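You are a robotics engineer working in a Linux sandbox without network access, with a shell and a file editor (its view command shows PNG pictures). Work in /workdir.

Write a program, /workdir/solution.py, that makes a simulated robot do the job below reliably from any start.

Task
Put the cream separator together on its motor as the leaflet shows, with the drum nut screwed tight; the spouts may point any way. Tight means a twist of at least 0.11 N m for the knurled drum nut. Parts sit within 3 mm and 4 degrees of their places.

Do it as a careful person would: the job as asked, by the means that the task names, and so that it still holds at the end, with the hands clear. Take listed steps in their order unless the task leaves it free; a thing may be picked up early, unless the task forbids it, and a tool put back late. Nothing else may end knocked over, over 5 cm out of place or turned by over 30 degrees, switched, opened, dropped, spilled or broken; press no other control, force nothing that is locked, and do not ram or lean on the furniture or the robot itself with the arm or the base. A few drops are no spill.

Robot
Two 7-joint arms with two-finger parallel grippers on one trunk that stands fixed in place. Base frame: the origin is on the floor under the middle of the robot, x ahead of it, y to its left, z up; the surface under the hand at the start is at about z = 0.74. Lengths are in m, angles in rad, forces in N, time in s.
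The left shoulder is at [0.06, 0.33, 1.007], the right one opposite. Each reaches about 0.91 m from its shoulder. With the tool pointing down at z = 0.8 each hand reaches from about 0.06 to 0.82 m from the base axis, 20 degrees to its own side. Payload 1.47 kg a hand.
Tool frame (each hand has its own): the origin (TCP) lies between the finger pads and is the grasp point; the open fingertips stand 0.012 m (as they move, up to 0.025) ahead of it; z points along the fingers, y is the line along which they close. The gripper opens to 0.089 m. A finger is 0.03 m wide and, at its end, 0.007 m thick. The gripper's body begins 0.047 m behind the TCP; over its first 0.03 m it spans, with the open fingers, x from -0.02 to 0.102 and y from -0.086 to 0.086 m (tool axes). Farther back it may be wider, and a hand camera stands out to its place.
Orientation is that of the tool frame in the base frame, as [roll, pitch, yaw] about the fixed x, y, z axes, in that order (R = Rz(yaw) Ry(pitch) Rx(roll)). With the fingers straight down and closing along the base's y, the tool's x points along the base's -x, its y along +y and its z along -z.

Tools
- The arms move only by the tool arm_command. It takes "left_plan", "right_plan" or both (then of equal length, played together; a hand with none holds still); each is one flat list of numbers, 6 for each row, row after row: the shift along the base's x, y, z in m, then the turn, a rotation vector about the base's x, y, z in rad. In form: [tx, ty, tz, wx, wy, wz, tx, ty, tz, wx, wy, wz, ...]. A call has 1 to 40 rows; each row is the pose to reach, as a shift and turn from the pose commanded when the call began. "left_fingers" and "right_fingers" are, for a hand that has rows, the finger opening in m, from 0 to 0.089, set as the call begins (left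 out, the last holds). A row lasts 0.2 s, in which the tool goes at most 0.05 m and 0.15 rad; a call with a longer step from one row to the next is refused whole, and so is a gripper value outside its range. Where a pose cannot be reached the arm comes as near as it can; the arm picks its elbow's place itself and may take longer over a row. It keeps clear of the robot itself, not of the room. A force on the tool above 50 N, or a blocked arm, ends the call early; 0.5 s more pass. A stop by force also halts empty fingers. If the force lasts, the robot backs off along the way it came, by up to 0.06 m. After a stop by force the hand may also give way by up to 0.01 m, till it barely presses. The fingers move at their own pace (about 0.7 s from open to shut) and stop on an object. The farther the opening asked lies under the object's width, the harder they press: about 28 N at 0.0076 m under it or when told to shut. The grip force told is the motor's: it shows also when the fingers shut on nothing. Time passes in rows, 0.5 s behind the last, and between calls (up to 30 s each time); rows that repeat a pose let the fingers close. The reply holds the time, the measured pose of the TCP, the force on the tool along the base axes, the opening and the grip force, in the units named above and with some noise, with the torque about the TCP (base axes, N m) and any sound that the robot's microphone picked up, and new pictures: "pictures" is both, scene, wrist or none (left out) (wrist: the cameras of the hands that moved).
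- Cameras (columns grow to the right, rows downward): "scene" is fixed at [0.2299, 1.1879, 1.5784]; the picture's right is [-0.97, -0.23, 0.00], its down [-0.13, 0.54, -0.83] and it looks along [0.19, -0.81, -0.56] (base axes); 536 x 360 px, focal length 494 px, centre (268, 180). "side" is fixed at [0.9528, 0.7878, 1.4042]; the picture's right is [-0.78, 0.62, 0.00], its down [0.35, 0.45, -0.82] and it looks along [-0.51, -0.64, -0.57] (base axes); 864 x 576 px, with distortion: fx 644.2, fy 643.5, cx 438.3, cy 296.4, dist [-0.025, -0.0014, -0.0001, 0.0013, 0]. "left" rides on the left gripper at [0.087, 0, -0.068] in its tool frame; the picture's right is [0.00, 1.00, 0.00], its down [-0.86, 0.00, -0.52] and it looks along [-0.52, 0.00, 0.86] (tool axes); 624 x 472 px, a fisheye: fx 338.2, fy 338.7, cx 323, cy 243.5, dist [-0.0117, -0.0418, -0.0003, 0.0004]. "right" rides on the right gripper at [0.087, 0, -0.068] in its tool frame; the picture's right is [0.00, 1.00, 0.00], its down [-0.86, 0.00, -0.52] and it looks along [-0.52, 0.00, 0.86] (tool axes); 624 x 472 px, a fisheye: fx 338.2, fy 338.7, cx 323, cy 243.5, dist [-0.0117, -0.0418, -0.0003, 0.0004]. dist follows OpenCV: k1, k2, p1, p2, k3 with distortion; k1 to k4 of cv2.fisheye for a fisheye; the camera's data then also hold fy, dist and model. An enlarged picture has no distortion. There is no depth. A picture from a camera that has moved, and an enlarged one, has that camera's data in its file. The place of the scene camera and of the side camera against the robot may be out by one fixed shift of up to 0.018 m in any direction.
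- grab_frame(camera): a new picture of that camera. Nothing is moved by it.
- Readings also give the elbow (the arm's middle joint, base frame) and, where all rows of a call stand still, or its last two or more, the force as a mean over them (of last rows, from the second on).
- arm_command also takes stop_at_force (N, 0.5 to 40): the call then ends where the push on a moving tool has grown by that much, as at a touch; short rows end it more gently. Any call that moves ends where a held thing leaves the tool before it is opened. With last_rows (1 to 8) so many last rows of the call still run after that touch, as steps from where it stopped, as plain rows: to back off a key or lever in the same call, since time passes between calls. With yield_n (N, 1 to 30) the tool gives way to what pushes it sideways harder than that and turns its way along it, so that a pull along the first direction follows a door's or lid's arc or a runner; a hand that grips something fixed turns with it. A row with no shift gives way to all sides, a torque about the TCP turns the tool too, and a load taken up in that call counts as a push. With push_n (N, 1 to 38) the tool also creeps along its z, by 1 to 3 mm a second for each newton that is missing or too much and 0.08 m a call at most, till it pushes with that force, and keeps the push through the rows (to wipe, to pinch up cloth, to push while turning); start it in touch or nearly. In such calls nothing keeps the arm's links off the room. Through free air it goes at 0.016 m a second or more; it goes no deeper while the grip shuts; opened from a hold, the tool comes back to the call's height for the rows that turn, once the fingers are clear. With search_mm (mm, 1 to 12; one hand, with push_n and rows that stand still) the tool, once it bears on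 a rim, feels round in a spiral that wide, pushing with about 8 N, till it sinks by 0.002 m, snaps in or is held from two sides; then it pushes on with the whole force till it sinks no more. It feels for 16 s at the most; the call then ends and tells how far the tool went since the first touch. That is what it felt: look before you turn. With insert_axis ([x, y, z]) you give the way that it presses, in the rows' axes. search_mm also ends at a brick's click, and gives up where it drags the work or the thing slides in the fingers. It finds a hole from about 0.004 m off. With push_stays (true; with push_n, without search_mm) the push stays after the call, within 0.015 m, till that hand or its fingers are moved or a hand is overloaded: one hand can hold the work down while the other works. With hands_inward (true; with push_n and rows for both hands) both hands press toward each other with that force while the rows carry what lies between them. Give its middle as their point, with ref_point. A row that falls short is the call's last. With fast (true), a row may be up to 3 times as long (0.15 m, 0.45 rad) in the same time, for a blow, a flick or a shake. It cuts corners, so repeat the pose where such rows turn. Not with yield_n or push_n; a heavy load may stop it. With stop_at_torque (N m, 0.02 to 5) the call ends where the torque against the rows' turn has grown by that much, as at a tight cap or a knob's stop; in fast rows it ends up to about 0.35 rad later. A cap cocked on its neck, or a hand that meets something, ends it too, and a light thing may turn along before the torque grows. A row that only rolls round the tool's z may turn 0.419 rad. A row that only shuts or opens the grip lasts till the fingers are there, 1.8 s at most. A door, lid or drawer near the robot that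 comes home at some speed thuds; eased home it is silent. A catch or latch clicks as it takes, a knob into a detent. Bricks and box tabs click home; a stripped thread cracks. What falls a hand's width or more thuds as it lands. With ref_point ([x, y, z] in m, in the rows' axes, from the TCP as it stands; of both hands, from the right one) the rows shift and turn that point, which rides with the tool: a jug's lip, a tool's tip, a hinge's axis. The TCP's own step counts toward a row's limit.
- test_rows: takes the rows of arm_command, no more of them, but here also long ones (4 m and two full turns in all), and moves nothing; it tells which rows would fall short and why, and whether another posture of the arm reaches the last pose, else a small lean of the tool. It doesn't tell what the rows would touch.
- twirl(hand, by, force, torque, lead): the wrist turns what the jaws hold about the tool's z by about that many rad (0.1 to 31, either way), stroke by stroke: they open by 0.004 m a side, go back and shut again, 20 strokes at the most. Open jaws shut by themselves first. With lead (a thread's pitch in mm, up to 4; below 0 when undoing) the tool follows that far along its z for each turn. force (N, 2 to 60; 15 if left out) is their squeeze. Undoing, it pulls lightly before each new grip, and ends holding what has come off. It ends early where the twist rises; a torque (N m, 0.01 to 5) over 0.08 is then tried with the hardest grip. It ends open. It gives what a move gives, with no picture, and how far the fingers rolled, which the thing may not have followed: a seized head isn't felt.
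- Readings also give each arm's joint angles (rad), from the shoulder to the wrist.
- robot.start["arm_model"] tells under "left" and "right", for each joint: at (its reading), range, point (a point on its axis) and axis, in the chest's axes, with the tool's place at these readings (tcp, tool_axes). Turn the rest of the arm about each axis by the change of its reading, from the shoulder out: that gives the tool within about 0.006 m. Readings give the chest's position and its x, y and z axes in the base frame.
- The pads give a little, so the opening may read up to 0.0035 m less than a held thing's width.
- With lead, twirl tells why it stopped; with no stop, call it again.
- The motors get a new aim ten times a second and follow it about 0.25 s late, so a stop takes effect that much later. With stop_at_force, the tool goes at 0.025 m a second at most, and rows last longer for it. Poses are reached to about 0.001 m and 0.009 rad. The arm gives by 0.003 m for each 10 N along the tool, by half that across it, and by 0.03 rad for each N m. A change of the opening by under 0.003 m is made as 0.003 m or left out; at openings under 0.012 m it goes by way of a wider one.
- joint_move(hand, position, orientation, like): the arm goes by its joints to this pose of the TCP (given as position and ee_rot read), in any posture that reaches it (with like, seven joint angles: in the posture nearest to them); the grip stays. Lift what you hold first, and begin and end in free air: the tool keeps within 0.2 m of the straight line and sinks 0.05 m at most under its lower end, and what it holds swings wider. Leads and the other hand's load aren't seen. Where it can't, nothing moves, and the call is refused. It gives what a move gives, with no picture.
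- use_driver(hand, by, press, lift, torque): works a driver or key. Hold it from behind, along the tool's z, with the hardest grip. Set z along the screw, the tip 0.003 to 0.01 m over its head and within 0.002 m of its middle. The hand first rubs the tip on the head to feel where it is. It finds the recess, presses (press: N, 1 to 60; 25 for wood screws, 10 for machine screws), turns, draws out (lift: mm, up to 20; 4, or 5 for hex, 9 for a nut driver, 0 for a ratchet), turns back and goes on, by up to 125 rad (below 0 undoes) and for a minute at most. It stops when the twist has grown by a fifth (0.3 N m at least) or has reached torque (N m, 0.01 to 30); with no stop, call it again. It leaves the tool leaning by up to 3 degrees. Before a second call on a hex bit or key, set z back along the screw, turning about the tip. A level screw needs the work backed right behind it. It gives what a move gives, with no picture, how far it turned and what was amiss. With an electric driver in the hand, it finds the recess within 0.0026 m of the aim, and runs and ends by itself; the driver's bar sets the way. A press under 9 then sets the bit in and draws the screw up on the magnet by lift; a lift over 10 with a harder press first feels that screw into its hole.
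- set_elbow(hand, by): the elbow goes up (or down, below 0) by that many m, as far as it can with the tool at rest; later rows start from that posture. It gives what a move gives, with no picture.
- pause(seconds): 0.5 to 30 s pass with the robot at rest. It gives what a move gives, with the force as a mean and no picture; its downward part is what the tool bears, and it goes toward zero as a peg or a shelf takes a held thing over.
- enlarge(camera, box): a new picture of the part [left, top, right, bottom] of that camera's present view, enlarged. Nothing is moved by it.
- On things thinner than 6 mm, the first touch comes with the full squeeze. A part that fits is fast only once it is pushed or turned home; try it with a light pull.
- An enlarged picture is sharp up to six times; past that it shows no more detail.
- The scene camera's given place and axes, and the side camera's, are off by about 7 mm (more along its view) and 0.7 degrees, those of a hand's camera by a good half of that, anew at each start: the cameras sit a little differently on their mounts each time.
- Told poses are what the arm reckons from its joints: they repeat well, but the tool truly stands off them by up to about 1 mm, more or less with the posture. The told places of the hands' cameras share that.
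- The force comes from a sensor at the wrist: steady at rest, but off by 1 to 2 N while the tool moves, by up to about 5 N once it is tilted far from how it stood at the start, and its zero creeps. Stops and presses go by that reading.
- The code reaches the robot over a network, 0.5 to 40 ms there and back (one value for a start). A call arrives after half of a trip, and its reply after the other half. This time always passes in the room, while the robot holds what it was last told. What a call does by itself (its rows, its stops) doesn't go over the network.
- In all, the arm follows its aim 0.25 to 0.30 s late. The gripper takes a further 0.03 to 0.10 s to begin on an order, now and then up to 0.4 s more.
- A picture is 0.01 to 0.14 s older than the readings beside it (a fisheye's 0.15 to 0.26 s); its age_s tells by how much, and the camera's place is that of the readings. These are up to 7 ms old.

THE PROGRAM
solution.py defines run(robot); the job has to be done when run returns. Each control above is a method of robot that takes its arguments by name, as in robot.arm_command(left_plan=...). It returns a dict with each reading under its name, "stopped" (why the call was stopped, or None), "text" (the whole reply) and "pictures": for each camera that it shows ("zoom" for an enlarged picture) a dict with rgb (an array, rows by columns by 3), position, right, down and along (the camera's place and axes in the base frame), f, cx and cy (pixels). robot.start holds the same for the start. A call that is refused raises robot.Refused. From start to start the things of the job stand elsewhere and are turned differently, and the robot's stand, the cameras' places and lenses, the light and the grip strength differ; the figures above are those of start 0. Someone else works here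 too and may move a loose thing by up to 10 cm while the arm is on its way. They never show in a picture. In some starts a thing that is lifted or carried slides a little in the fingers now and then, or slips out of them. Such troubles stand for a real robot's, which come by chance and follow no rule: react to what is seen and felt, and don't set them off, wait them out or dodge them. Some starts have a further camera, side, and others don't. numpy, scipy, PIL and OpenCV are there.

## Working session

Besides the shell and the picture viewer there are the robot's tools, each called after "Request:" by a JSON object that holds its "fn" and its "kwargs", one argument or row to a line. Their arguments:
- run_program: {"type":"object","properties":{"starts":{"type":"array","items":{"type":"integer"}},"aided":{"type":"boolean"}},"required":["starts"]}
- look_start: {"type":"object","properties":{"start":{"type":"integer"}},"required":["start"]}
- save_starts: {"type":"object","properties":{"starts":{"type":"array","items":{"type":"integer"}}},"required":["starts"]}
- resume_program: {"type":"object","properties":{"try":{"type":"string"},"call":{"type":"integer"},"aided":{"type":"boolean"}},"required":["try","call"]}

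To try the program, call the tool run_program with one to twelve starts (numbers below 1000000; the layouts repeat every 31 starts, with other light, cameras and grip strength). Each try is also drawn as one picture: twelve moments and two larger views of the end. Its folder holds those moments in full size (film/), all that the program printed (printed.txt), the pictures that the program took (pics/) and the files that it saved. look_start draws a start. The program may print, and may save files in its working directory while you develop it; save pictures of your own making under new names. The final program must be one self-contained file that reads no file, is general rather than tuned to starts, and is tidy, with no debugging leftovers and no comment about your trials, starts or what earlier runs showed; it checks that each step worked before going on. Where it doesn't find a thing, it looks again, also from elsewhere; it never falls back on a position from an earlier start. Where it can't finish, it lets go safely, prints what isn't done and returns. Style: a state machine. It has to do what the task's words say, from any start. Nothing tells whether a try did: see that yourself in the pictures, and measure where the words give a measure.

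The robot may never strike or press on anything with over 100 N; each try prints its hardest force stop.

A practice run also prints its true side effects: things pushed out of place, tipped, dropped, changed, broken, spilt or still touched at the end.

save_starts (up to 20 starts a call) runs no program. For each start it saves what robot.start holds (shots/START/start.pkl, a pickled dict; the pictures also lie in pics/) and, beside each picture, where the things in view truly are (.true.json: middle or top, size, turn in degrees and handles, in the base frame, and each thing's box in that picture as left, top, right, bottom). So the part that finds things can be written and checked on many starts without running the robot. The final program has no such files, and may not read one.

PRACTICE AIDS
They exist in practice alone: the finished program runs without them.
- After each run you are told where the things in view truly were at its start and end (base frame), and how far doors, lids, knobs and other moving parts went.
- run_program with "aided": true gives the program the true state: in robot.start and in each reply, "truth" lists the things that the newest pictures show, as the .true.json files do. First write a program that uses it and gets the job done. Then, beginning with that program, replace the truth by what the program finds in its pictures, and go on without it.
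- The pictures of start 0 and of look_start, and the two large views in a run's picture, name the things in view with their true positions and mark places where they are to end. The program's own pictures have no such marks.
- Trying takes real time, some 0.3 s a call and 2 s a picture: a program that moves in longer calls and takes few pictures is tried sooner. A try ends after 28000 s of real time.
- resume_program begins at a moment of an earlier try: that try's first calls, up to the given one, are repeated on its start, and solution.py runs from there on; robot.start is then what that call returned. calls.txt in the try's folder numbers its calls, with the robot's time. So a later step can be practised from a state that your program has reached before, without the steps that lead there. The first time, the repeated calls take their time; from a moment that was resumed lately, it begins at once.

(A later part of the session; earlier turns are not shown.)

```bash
sub(f,"plan = self.shifting(body, []) if body.lies else self.plan(step, body, [])","plan = self.shifting(body, [])")
sub(f,"    def making_room(self, step, body, failed):","    def making_room(self, body, failed):")
sub(f,"if body.shape is step.shape and not body.lies\n                      and apart","if body.shape is step.shape\n                      and apart")
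sub(f,"self.options(arm, step, body, 0, side, 0.05, self.bench.stack)","self.options(arm, step, body, 0, side, 0.05 * UP, self.bench.stack)")
sub(f,'''class Planner:
''','''def repeats(failed, arm, side, pick):
    """The added cost of a grip that is like those that failed."""
    return 1.5 * sum(p.arm is arm and p.side == side and abs(wrapped(p.pick - pick)) < 0.5 for p in failed)


class Planner:
''')
f='dev/p2_arm.py'
sub(f,"PADS = 14\n","PADS, FINGERS = 14, 20      # so many of the hand's balls are its pads, and its whole fingers\n")
sub(f,'"""The hand as balls in the tool frame; the first PADS of them are the pads."""','"""The hand as balls in the tool frame, from the fingertips back."""')

# ---------------- p4
f='dev/p4_job.py'
sub(f,'''    and at last finish.  A part that is in the way, or that lies on its side,
    goes from grip to set_down instead.  A part that check finds out of place
    goes through regrip, centre or nudge.  Trouble anywhere leads to recover,
    and from there to set_down, revisit or survey, or in the end to give_up."""
    TRIES = 7''','''    and at last finish.  A part that is in the way, or that has fallen over,
    goes from grip to set_down instead.  A part that check finds out of place
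    goes through regrip, centre or nudge.  Trouble anywhere leads to recover,
    and from there to set_down, revisit, survey and seek, or in the end to give_up."""
    TRIES = 10''')
sub(f,"        self.tight = False          # whether the nut","        self.clues = []             # places near which it may have fallen\n        self.tight = False          # whether the nut")
between(f,"    def load(self, arm):","    def park(self",'''    def load(self, arm):
        """The held part as discs in the tool frame, or as a ball while it is not upright."""
        if self.held is None or arm is not self.arm:
            return None
        body = self.held_body()
        bulk = [*body.foot, 0, body.shape.radius]
        if body.tilt > 0.25:
            bulk = [*body.middle, np.hypot(body.shape.radius, body.shape.height / 2), 0]
        balls = np.array([bulk, *([*p, 0.011, 0] for p in pipe_points(body))])
        balls[:, :3] = (balls[:, :3] - arm.position) @ arm.axes
        return balls

''')
sub(f,'''        return likelier(*fits)

    # ---- states: getting''','''        for seen in fits:
            if seen.score < 0.6 or seen.foot[2] < TABLE + step.home - 3 * MM:
                seen.score = 0
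        return likelier(*fits)

    # ---- states: getting''')
between(f,"    def survey(self):","    # ---- states: one part",'''    def survey(self):
        """Both hands look over the table, from more places while a part is missing."""
        bench, views = self.bench, []
        shapes = [step.shape for step in self.steps]
        for lookouts in self.LOOKOUTS:
            for arm, side in zip(self.arms, (1, -1)):
                other = self.planner.other(arm)
                if abs(other.position[1] - bench.motor.foot[1]) < 0.2:
                    self.park(other)
                for ahead, beside, lean in lookouts:
                    place = bench.motor.foot + [ahead, side * beside, 0.33]
                    place[0] = max(place[0], arm.chain.shoulder[0] + 0.32)
                    if self.visit(arm, place, attitude(0, lean)):
                        views.append(arm.look())
            bench.survey(views, shapes + [BLOCK])
            found = [body.shape for body in bench.loose if body.shape is not BLOCK]
            if self.clues and found.count(shapes[0]) < shapes.count(shapes[0]):
                return self.seek
            if len(found) == len(shapes):
                break
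        return self.choose

    def seek(self):
        """Looks from close by, and from three sides, for a part that may have fallen in any way."""
        bench, place, views = self.bench, self.clues.pop(), []
        arm = min(self.arms, key=lambda arm: apart(arm.chain.shoulder, place))
        self.park(self.planner.other(arm))
        arm.fingers(0.089)
        height = max(TABLE + 0.17, (bench.top + 0.09) * (apart(place, bench.motor.foot) < 0.2))
        for phi in arm.chain.bearing(place) + np.array([1.9, 0, -1.9]):
            if self.visit(arm, np.r_[place[:2], height] + 0.02 * heading(phi), attitude(phi)):
                views.append(arm.look())
        body = bench.seek(views, self.steps[0].shape, place) if views else None
        if body is None:
            return self.seek if self.clues else self.survey
        bench.loose.append(body)
        return self.choose

''')
between(f,'''        bodies = sorted((body for body in bench.loose''','''        self.plan = plan
        if plan.shift''','''        bodies = sorted((body for body in bench.loose if body.shape is step.shape),
                        key=lambda body: (not body.fallen, apart(body.foot, bench.motor.foot)))
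        if not bodies:
            self.clues = [body.foot for body in bench.mistakes] + ([self.part.foot] if self.part else [])
            bench.mistakes = []
            raise Trouble(f"the {step.shape.name} was not found")
        body, failed = bodies[0], self.failed
        cramped = planner.cramped(self.steps) if step.shape is SKIM and self.troubles < 3 else []
        plan = next(filter(None, (planner.shifting(other, failed) for other in cramped)), None) \\
            or planner.plan(step, body, failed) or planner.shifting(body, failed) or planner.making_room(body, failed)
        if plan is None:
            raise Trouble(f"there is no way to take the {step.shape.name}")
''')
between(f,"        self.travel(arm, position + step.hover(body) * UP, axes)\n        if not bench.as_known","    def carry(self):",'''        self.travel(arm, position + step.hover(body), axes)
        if not bench.as_known(arm.look(), body):
            raise Trouble("something is no longer where it was seen")
        found = relocate(arm.zoom(body.rings(), 10 * MM), body, 9 * MM, bench.others(body))
        if found.score < 0.6:
            bench.mistakes.append(body)
            self.clues.append(body.foot)
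            raise Trouble(f"the {step.shape.name} is not under the hand")
        if found.tilt < 0.025:
            found = Body(found.shape, found.at(step.tips) - step.tips * UP, pipe=found.pipe)
        bench.loose.remove(body)
        self.part = found
        return self.grip

    def grip(self):
        arm, step, plan, body = self.arm, self.step, self.plan, self.part
        position, axes = step.grip(body, plan.pick, plan.lean, plan.side)
        away = step.hover(body)
        arm.slide(position + away - 0.015 * unit(away), axes)
        self.close_on(body, position, axes)
        stopped = arm.slide(position + np.linalg.norm(away) * UP, step=0.02)
        if stopped:
            raise Trouble(stopped)
        return self.set_down if plan.shift else self.carry

''')
sub(f,'''            self.tight = "torque" in (arm.twirl(12, NUT_TORQUE, NUT_PITCH_MM) or "")
            if self.tight:
                break''','''            stopped = arm.twirl(12, NUT_TORQUE, NUT_PITCH_MM) or ""
            self.tight = "torque" in stopped
            if self.tight or "nothing" in stopped:
                break''')
sub(f,"        self.troubles, self.shifts, self.failed, self.delivered = 0, 0, [], False\n","        self.troubles, self.shifts, self.failed, self.clues, self.bench.mistakes = 0, 0, [], [], []\n        self.part, self.delivered = None, False\n")
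between(f,"    def set_down(self):","    def recover(self):",'''    def set_down(self):
        """Stands the held part on a free spot of the table, or tips it onto its foot there."""
        arm, step = self.arm, self.step
        self.delivered = False
        for _ in range(2):
            self.measure_held()
            position, axes = self.planner.resting(arm, step, self.held_body())
            self.travel(arm, position + 0.05 * UP, axes)
        if not arm.slide(position + 0.012 * UP, axes, step=0.005, stop_at_force=4):
            arm.slide(position - MM * UP, axes, step=MM, stop_at_force=2)
        self.let_go(0.09)
        if self.troubles > self.TRIES:
            return self.finish
        if self.part.tilt > 0.06:
            self.clues.append(self.part.foot)
            return self.survey
        self.bench.loose.append(Body(step.shape, [*self.part.foot[:2], TABLE], pipe=self.part.pipe))
        return self.choose

''')
sub(f,'''            self.delivered = not self.plan.shift and apart(self.part.foot, self.arm.motor) < 0.06
''','''            self.delivered = not self.plan.shift and apart(self.part.foot, self.arm.motor) < 0.06
            self.clues.append(self.part.foot)
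''')
sub(f,'''        return self.check if self.delivered else self.survey
''','''        self.clues.append(self.part.foot)
        return self.check if self.delivered else self.survey
''')

f='dev/dbg.py'
sub(f,"'choose','set_down'","'choose','seek','set_down'")
sub(f,"_wrap(Job,'hold',","_wrap(Bench,'seek',lambda s,r,v,sh,a:(_G['log'].append(dict(n=_G['n'],seek=(len(v),sh.name,a,[(b.shape.name,b.foot,b.axis,b.pipe) for b in s.stack],[(b.shape.name,b.foot,b.axis,b.pipe) for b in s.loose]),state=('seek',''),pic={},truth=None)),print('seek:',r and _b(r),r and (r.middle*1e3).round(),_truth(_G['job'],sh,r.middle if r else a))))\n_wrap(Job,'hold',")
sub(f,"    job=Job(robot)\n","    job=_G['job']=Job(robot)\n")
sub(f,"print('   found',_b(s.part),","print('   found sc %.2f'%_G.get('lsc',0),_b(s.part),")
sub(f,"    r=_loc0(view,body,reach,*a,**k)\n","    r=_loc0(view,body,reach,*a,**k); _G['lsc']=r.score\n")
s=open('dev/t_plan.py').read()
i=s.index('def rest(j):'); k=s.index('def play')
s=s[:i]+'''def rest(j):
    p=j.plan; a=p.arm; st=p.step
    pos,ax=j.planner.resting(a,st,j.held_body()); j.travel(a,pos+0.05*UP,ax); hb=j.held_body(); j.held=None; j.rested=hb
    j.bench.loose.append(Body(st.shape,[*hb.foot[:2],TABLE],pipe=hb.pipe)); return hb.foot
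'''+s[k:]
s=s.replace("st.hover(b)*UP","st.hover(b)")
open('dev/t_plan.py','w').write(s)
E
./build.sh; grep -n "lies" dev/sol.py; python3 dev/t_plan.py 9 22 3 | sed 's/base.* B[0-9]*//'; grep -h "locate sc" runs/01[34]_*/printed.txt | awk '{print $3}' | sort | head -12 | tr '\n' ' '; grep -h "locate sc" runs/016*/full.txt; grep -A12 "left the tool" runs/016_start48/full.txt | cut -c1-150 | tail -11;  grep -B3 -A9 "not under" runs/016_start48/full.txt | cut -c1-150
cat > dev/t_turn.py <<'E'
"""fallen parts at random: plans for standing them up"""
import sys; sys.path.insert(0,'/workdir/dev')
from t_plan import *
import sol; sol.print=lambda *a:None
rng=np.random.default_rng(0)
for sh in GIRTHS:
  print(sh.name,sorted(sh.resting_tilts()),len(list(postures(sh))))
  for tilt in sorted(sh.resting_tilts()):
    if tilt==0 or sh in(NUT,FLOAT) and tilt>2: continue
    o=[]; t0=time.time()
    for rep in range(6):
        j=setup(int(rng.integers(31))); B=j.bench; k=[s.shape for s in STEPS].index(sh); f=B.motor.foot
        for s in STEPS[:k]: B.loose.remove([x for x in B.loose if x.shape is s.shape][0]); B.stack.append(Body(s.shape,f+s.home*UP))
        j.steps=STEPS[k:]; b=[x for x in B.loose if x.shape is sh][0]; B.loose.remove(b)
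        ax=np.sin(tilt)*heading(rng.uniform(0,7))+np.cos(tilt)*UP; c=Body(sh,b.foot-ax*sh.height/2,ax); c=c.moved((TABLE-c.points()[:,2].min())*UP); B.loose.append(c)
        for a in j.arms: setq(a,a.chain.solve(*a.parking))
        try:
            j.choose(); p=j.plan; a=p.arm; st=p.step
            if p.body is not c: o.append('room'); continue
            pos,A=st.grip(c,p.pick,p.lean,p.side); a.link.readings[a.side+'_opening']=st.gap; j.travel(a,pos+st.hover(c),A); B.loose.remove(c); j.hold(c.moved(st.hover(c))); rest(j)
            o.append('%s%.1f/%d->%.0fdeg,%.0fmm'%(a.side[0],p.lean,p.side,np.degrees(j.rested.tilt),(j.rested.points()[:,2].min()-TABLE-0.05)*1e3))
        except Trouble as e: o.append('**'+str(e)[:25])
    print('   ',tilt,*o,'%.0fs'%(time.time()-t0),flush=True)
E
timeout 500 python3 dev/t_turn.py
```

```text
330:        """For each direction, how much an edge across it lies within `slack` pixels."""
370:        """How far along each normal the likeliest edge lies, and how sure that is."""
9 [0.485 0.025]  SHIFT hopper plug r0.15/1.8 -> [-0.15  0.16] spou:l0/0.3 spou:r0/0.2 cham:r-0.15/0.6 floa:l0/0.4 hopp:r0/0.2 plug:l0/0.2 Ul 3s
22 [0.485 0.025]  spou:l0/0.2 spou:r0/0.3 cham:r-0.15/0.6 SHIFT hopper plug r0/0.2 -> [-0.11 -0.24] floa:l-0.3/3.4(5) hopp:r0/0.2 plug:r0/0.2 Ul 8s
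3 [0.585 0.125]  spou:l0/0.5 spou:l0/0.3 cham:r0.15/0.6 floa:l0.15/2.1(11) hopp:r0.15/0.9 plug:l0/0.3 Ul 4s
0.08 0.62 0.66 0.67 0.68 0.70 0.70 0.72 0.72 0.72 0.72 0.72      locate sc 0.07 [-1.23 -1.79  0.24] tilt 0.1
     locate sc 0.25 [0.68 8.07 0.15] tilt 1.2
     locate sc 0.09 [-5.57 -0.51 -0.28] tilt 2.0
     locate sc 0.11 [ 2.35 -2.7  -0.08] tilt 1.3
== survey drum hood call 160 t 238 cpu 40
   milk hopper [ 616.  -458.8  740. ] tilt 0.6 sc 0.86 true [ 614. -460.] foot 740 tilt 0 yaw -174.0
   cream spout [ 464.3 -188.9  740. ] tilt 0.0 sc 0.85 pipe 156 true [ 463.2 -189.4] foot 740 tilt 0 yaw 155.0
   float chamber [ 434.7 -500.5  740.1] tilt 0.1 sc 0.83 true [ 433. -503.] foot 740 tilt 0 yaw -22.0
   skim milk spout [676.3 304.6 740. ] tilt 0.2 sc 0.81 pipe 123 true [676.8 304.6] foot 740 tilt 0 yaw 122.0
   drum hood [840.1 -78.1 740. ] tilt 0.1 sc 0.51 true [531.  59.] foot 740 tilt 0 yaw 48.0
   float [694.1  14.4 740. ] tilt 0.0 sc 0.80 true [695.  14.] foot 740 tilt 0 yaw 1.0
   drum nut [378.9 343.5 740. ] tilt 0.0 sc 0.93 true [380. 343.] foot 740 tilt 0 yaw 56.0
   hopper plug [ 692.6 -155.9  740. ] tilt 0.0 sc 0.81 true [ 692. -158.] foot 740 tilt 0 yaw 91.0
   round block [ 686.1 -227.4  740. ] tilt 0.1 sc 0.87 true [ 685. -230.] foot 740 tilt 0 yaw -90.0
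   sides [-0.62  0.62] back [0.15 0.15 0.42 0.42 0.42 0.23 0.23 0.22 0.22 0.42 0.42 0.42 0.42 0.15]
   plan right lean 0.62 side 0 phi 0.6 0.5
== approach drum hood call 173 t 251 cpu 57
     locate sc 0.25 [0.68 8.07 0.15] tilt 1.2
approach: the drum hood is not under the hand
== recover drum hood call 179 t 273 cpu 57
== survey drum hood call 180 t 274 cpu 57
   milk hopper [ 616.  -458.7  740. ] tilt 0.6 sc 0.85 true [ 614. -460.] foot 740 tilt 0 yaw -174.0
   cream spout [ 463.1 -188.2  740. ] tilt 0.1 sc 0.85 pipe 153 true [ 463.2 -189.4] foot 740 tilt 0 yaw 155.0
   float chamber [ 434.6 -500.4  740.1] tilt 0.1 sc 0.82 true [ 433. -503.] foot 740 tilt 0 yaw -22.0
   skim milk spout [676.2 304.4 740. ] tilt 0.2 sc 0.81 pipe 123 true [676.8 304.6] foot 740 tilt 0 yaw 122.0
   drum hood [529.8  58.6 740. ] tilt 0.1 sc 0.79 true [531.  59.] foot 740 tilt 0 yaw 48.0
   float [694.3  14.1 740. ] tilt 0.0 sc 0.80 true [695.  14.] foot 740 tilt 0 yaw 1.0
   drum nut [378.9 343.3 740. ] tilt 0.0 sc 0.93 true [380. 343.] foot 740 tilt 0 yaw 56.0
drum base [0.0, np.float64(1.96)] 269
    1.96 l1.1/0->9deg,8mm l-0.7/0->9deg,10mm l0.1/0->49deg,0mm r0.0/0->43deg,0mm l-0.7/0->9deg,10mm l0.5/1->40deg,3mm 14s
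drum cone [0.0, np.float64(2.22), np.float64(3.14)] 266
    2.22 l-0.7/0->23deg,7mm l-0.7/0->23deg,7mm l-0.7/0->23deg,7mm l-0.7/0->23deg,7mm l-0.7/0->23deg,7mm l-0.6/0->26deg,7mm 12s
    3.14 l-0.7/0->69deg,1mm l-0.7/0->69deg,1mm l-0.7/0->69deg,1mm l-0.7/0->69deg,1mm l-0.7/0->69deg,1mm r-0.7/0->69deg,1mm 46s
drum hood [0.0, np.float64(1.57), np.float64(2.21), np.float64(3.14)] 292
    1.57 **the left arm finds no cle l-0.6/0->0deg,1mm l1.0/0->0deg,-0mm l-0.7/0->0deg,0mm room l-0.3/0->3deg,9mm 15s
    2.21 l-0.8/0->11deg,2mm r0.1/1->63deg,-0mm l0.6/0->40deg,6mm l-0.8/0->11deg,2mm l-0.7/0->17deg,0mm l-0.8/0->11deg,2mm 12s
    3.14 l1.2/0->57deg,7mm r1.2/0->57deg,7mm l1.2/0->57deg,7mm l1.2/0->57deg,8mm **the right arm finds no cl l1.2/0->57deg,7mm 57s
drum nut [0.0, np.float64(1.57), np.float64(3.14)] 155
    1.57 l-0.3/1->6deg,3mm **the right arm finds no cl l-0.3/1->6deg,3mm l-0.3/1->6deg,3mm l-0.3/1->6deg,3mm l-0.3/1->6deg,3mm 11s
float [0.0, np.float64(1.55), np.float64(3.14)] 155
    1.55 **the right arm finds no cl **the right arm finds no cl r-0.1/0->17deg,5mm l1.1/0->0deg,8mm r-0.3/0->6deg,10mm l0.1/0->26deg,7mm 16s
hopper plug [0.0, np.float64(1.32), np.float64(1.48), np.float64(1.57), np.float64(3.14)] 323
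    1.32 l-0.2/0->29deg,5mm l-0.2/0->29deg,5mm **there is no way to take t l-0.3/0->0deg,0mm r1.1/1->0deg,-0mm l0.1/0->11deg,-0mm 11s
    1.48 l-0.3/0->0deg,-0mm l-0.1/-1->9deg,0mm **there is no way to take t **the left arm finds no cle r-0.2/0->3deg,-0mm r-0.3/0->0deg,0mm 12s
    1.57 l0.2/0->17deg,8mm r-0.1/0->14deg,-0mm l-0.2/0->9deg,-0mm l-0.1/0->37deg,9mm r0.0/0->20deg,-0mm r0.0/0->20deg,-0mm 11s
    3.14 r1.1/1->72deg,7mm l1.1/1->72deg,7mm l1.1/1->72deg,7mm l1.1/1->72deg,7mm l1.1/1->72deg,7mm l1.1/1->72deg,8mm 25s
```

```bash
cd /workdir && wc -l dev/p*.py && cat build.sh
```

```text
  635 dev/p1_vision.py
  240 dev/p2_arm.py
  543 dev/p3_bench.py
  531 dev/p4_job.py
 1949 total
#!/bin/sh
cd /workdir; cat dev/p1_vision.py dev/p2_arm.py dev/p3_bench.py dev/p4_job.py > dev/sol.py
if [ "$1" = final ]; then cp dev/sol.py solution.py; else cat dev/sol.py dev/dbg.py > solution.py; fi
python3 -c "import solution"
```

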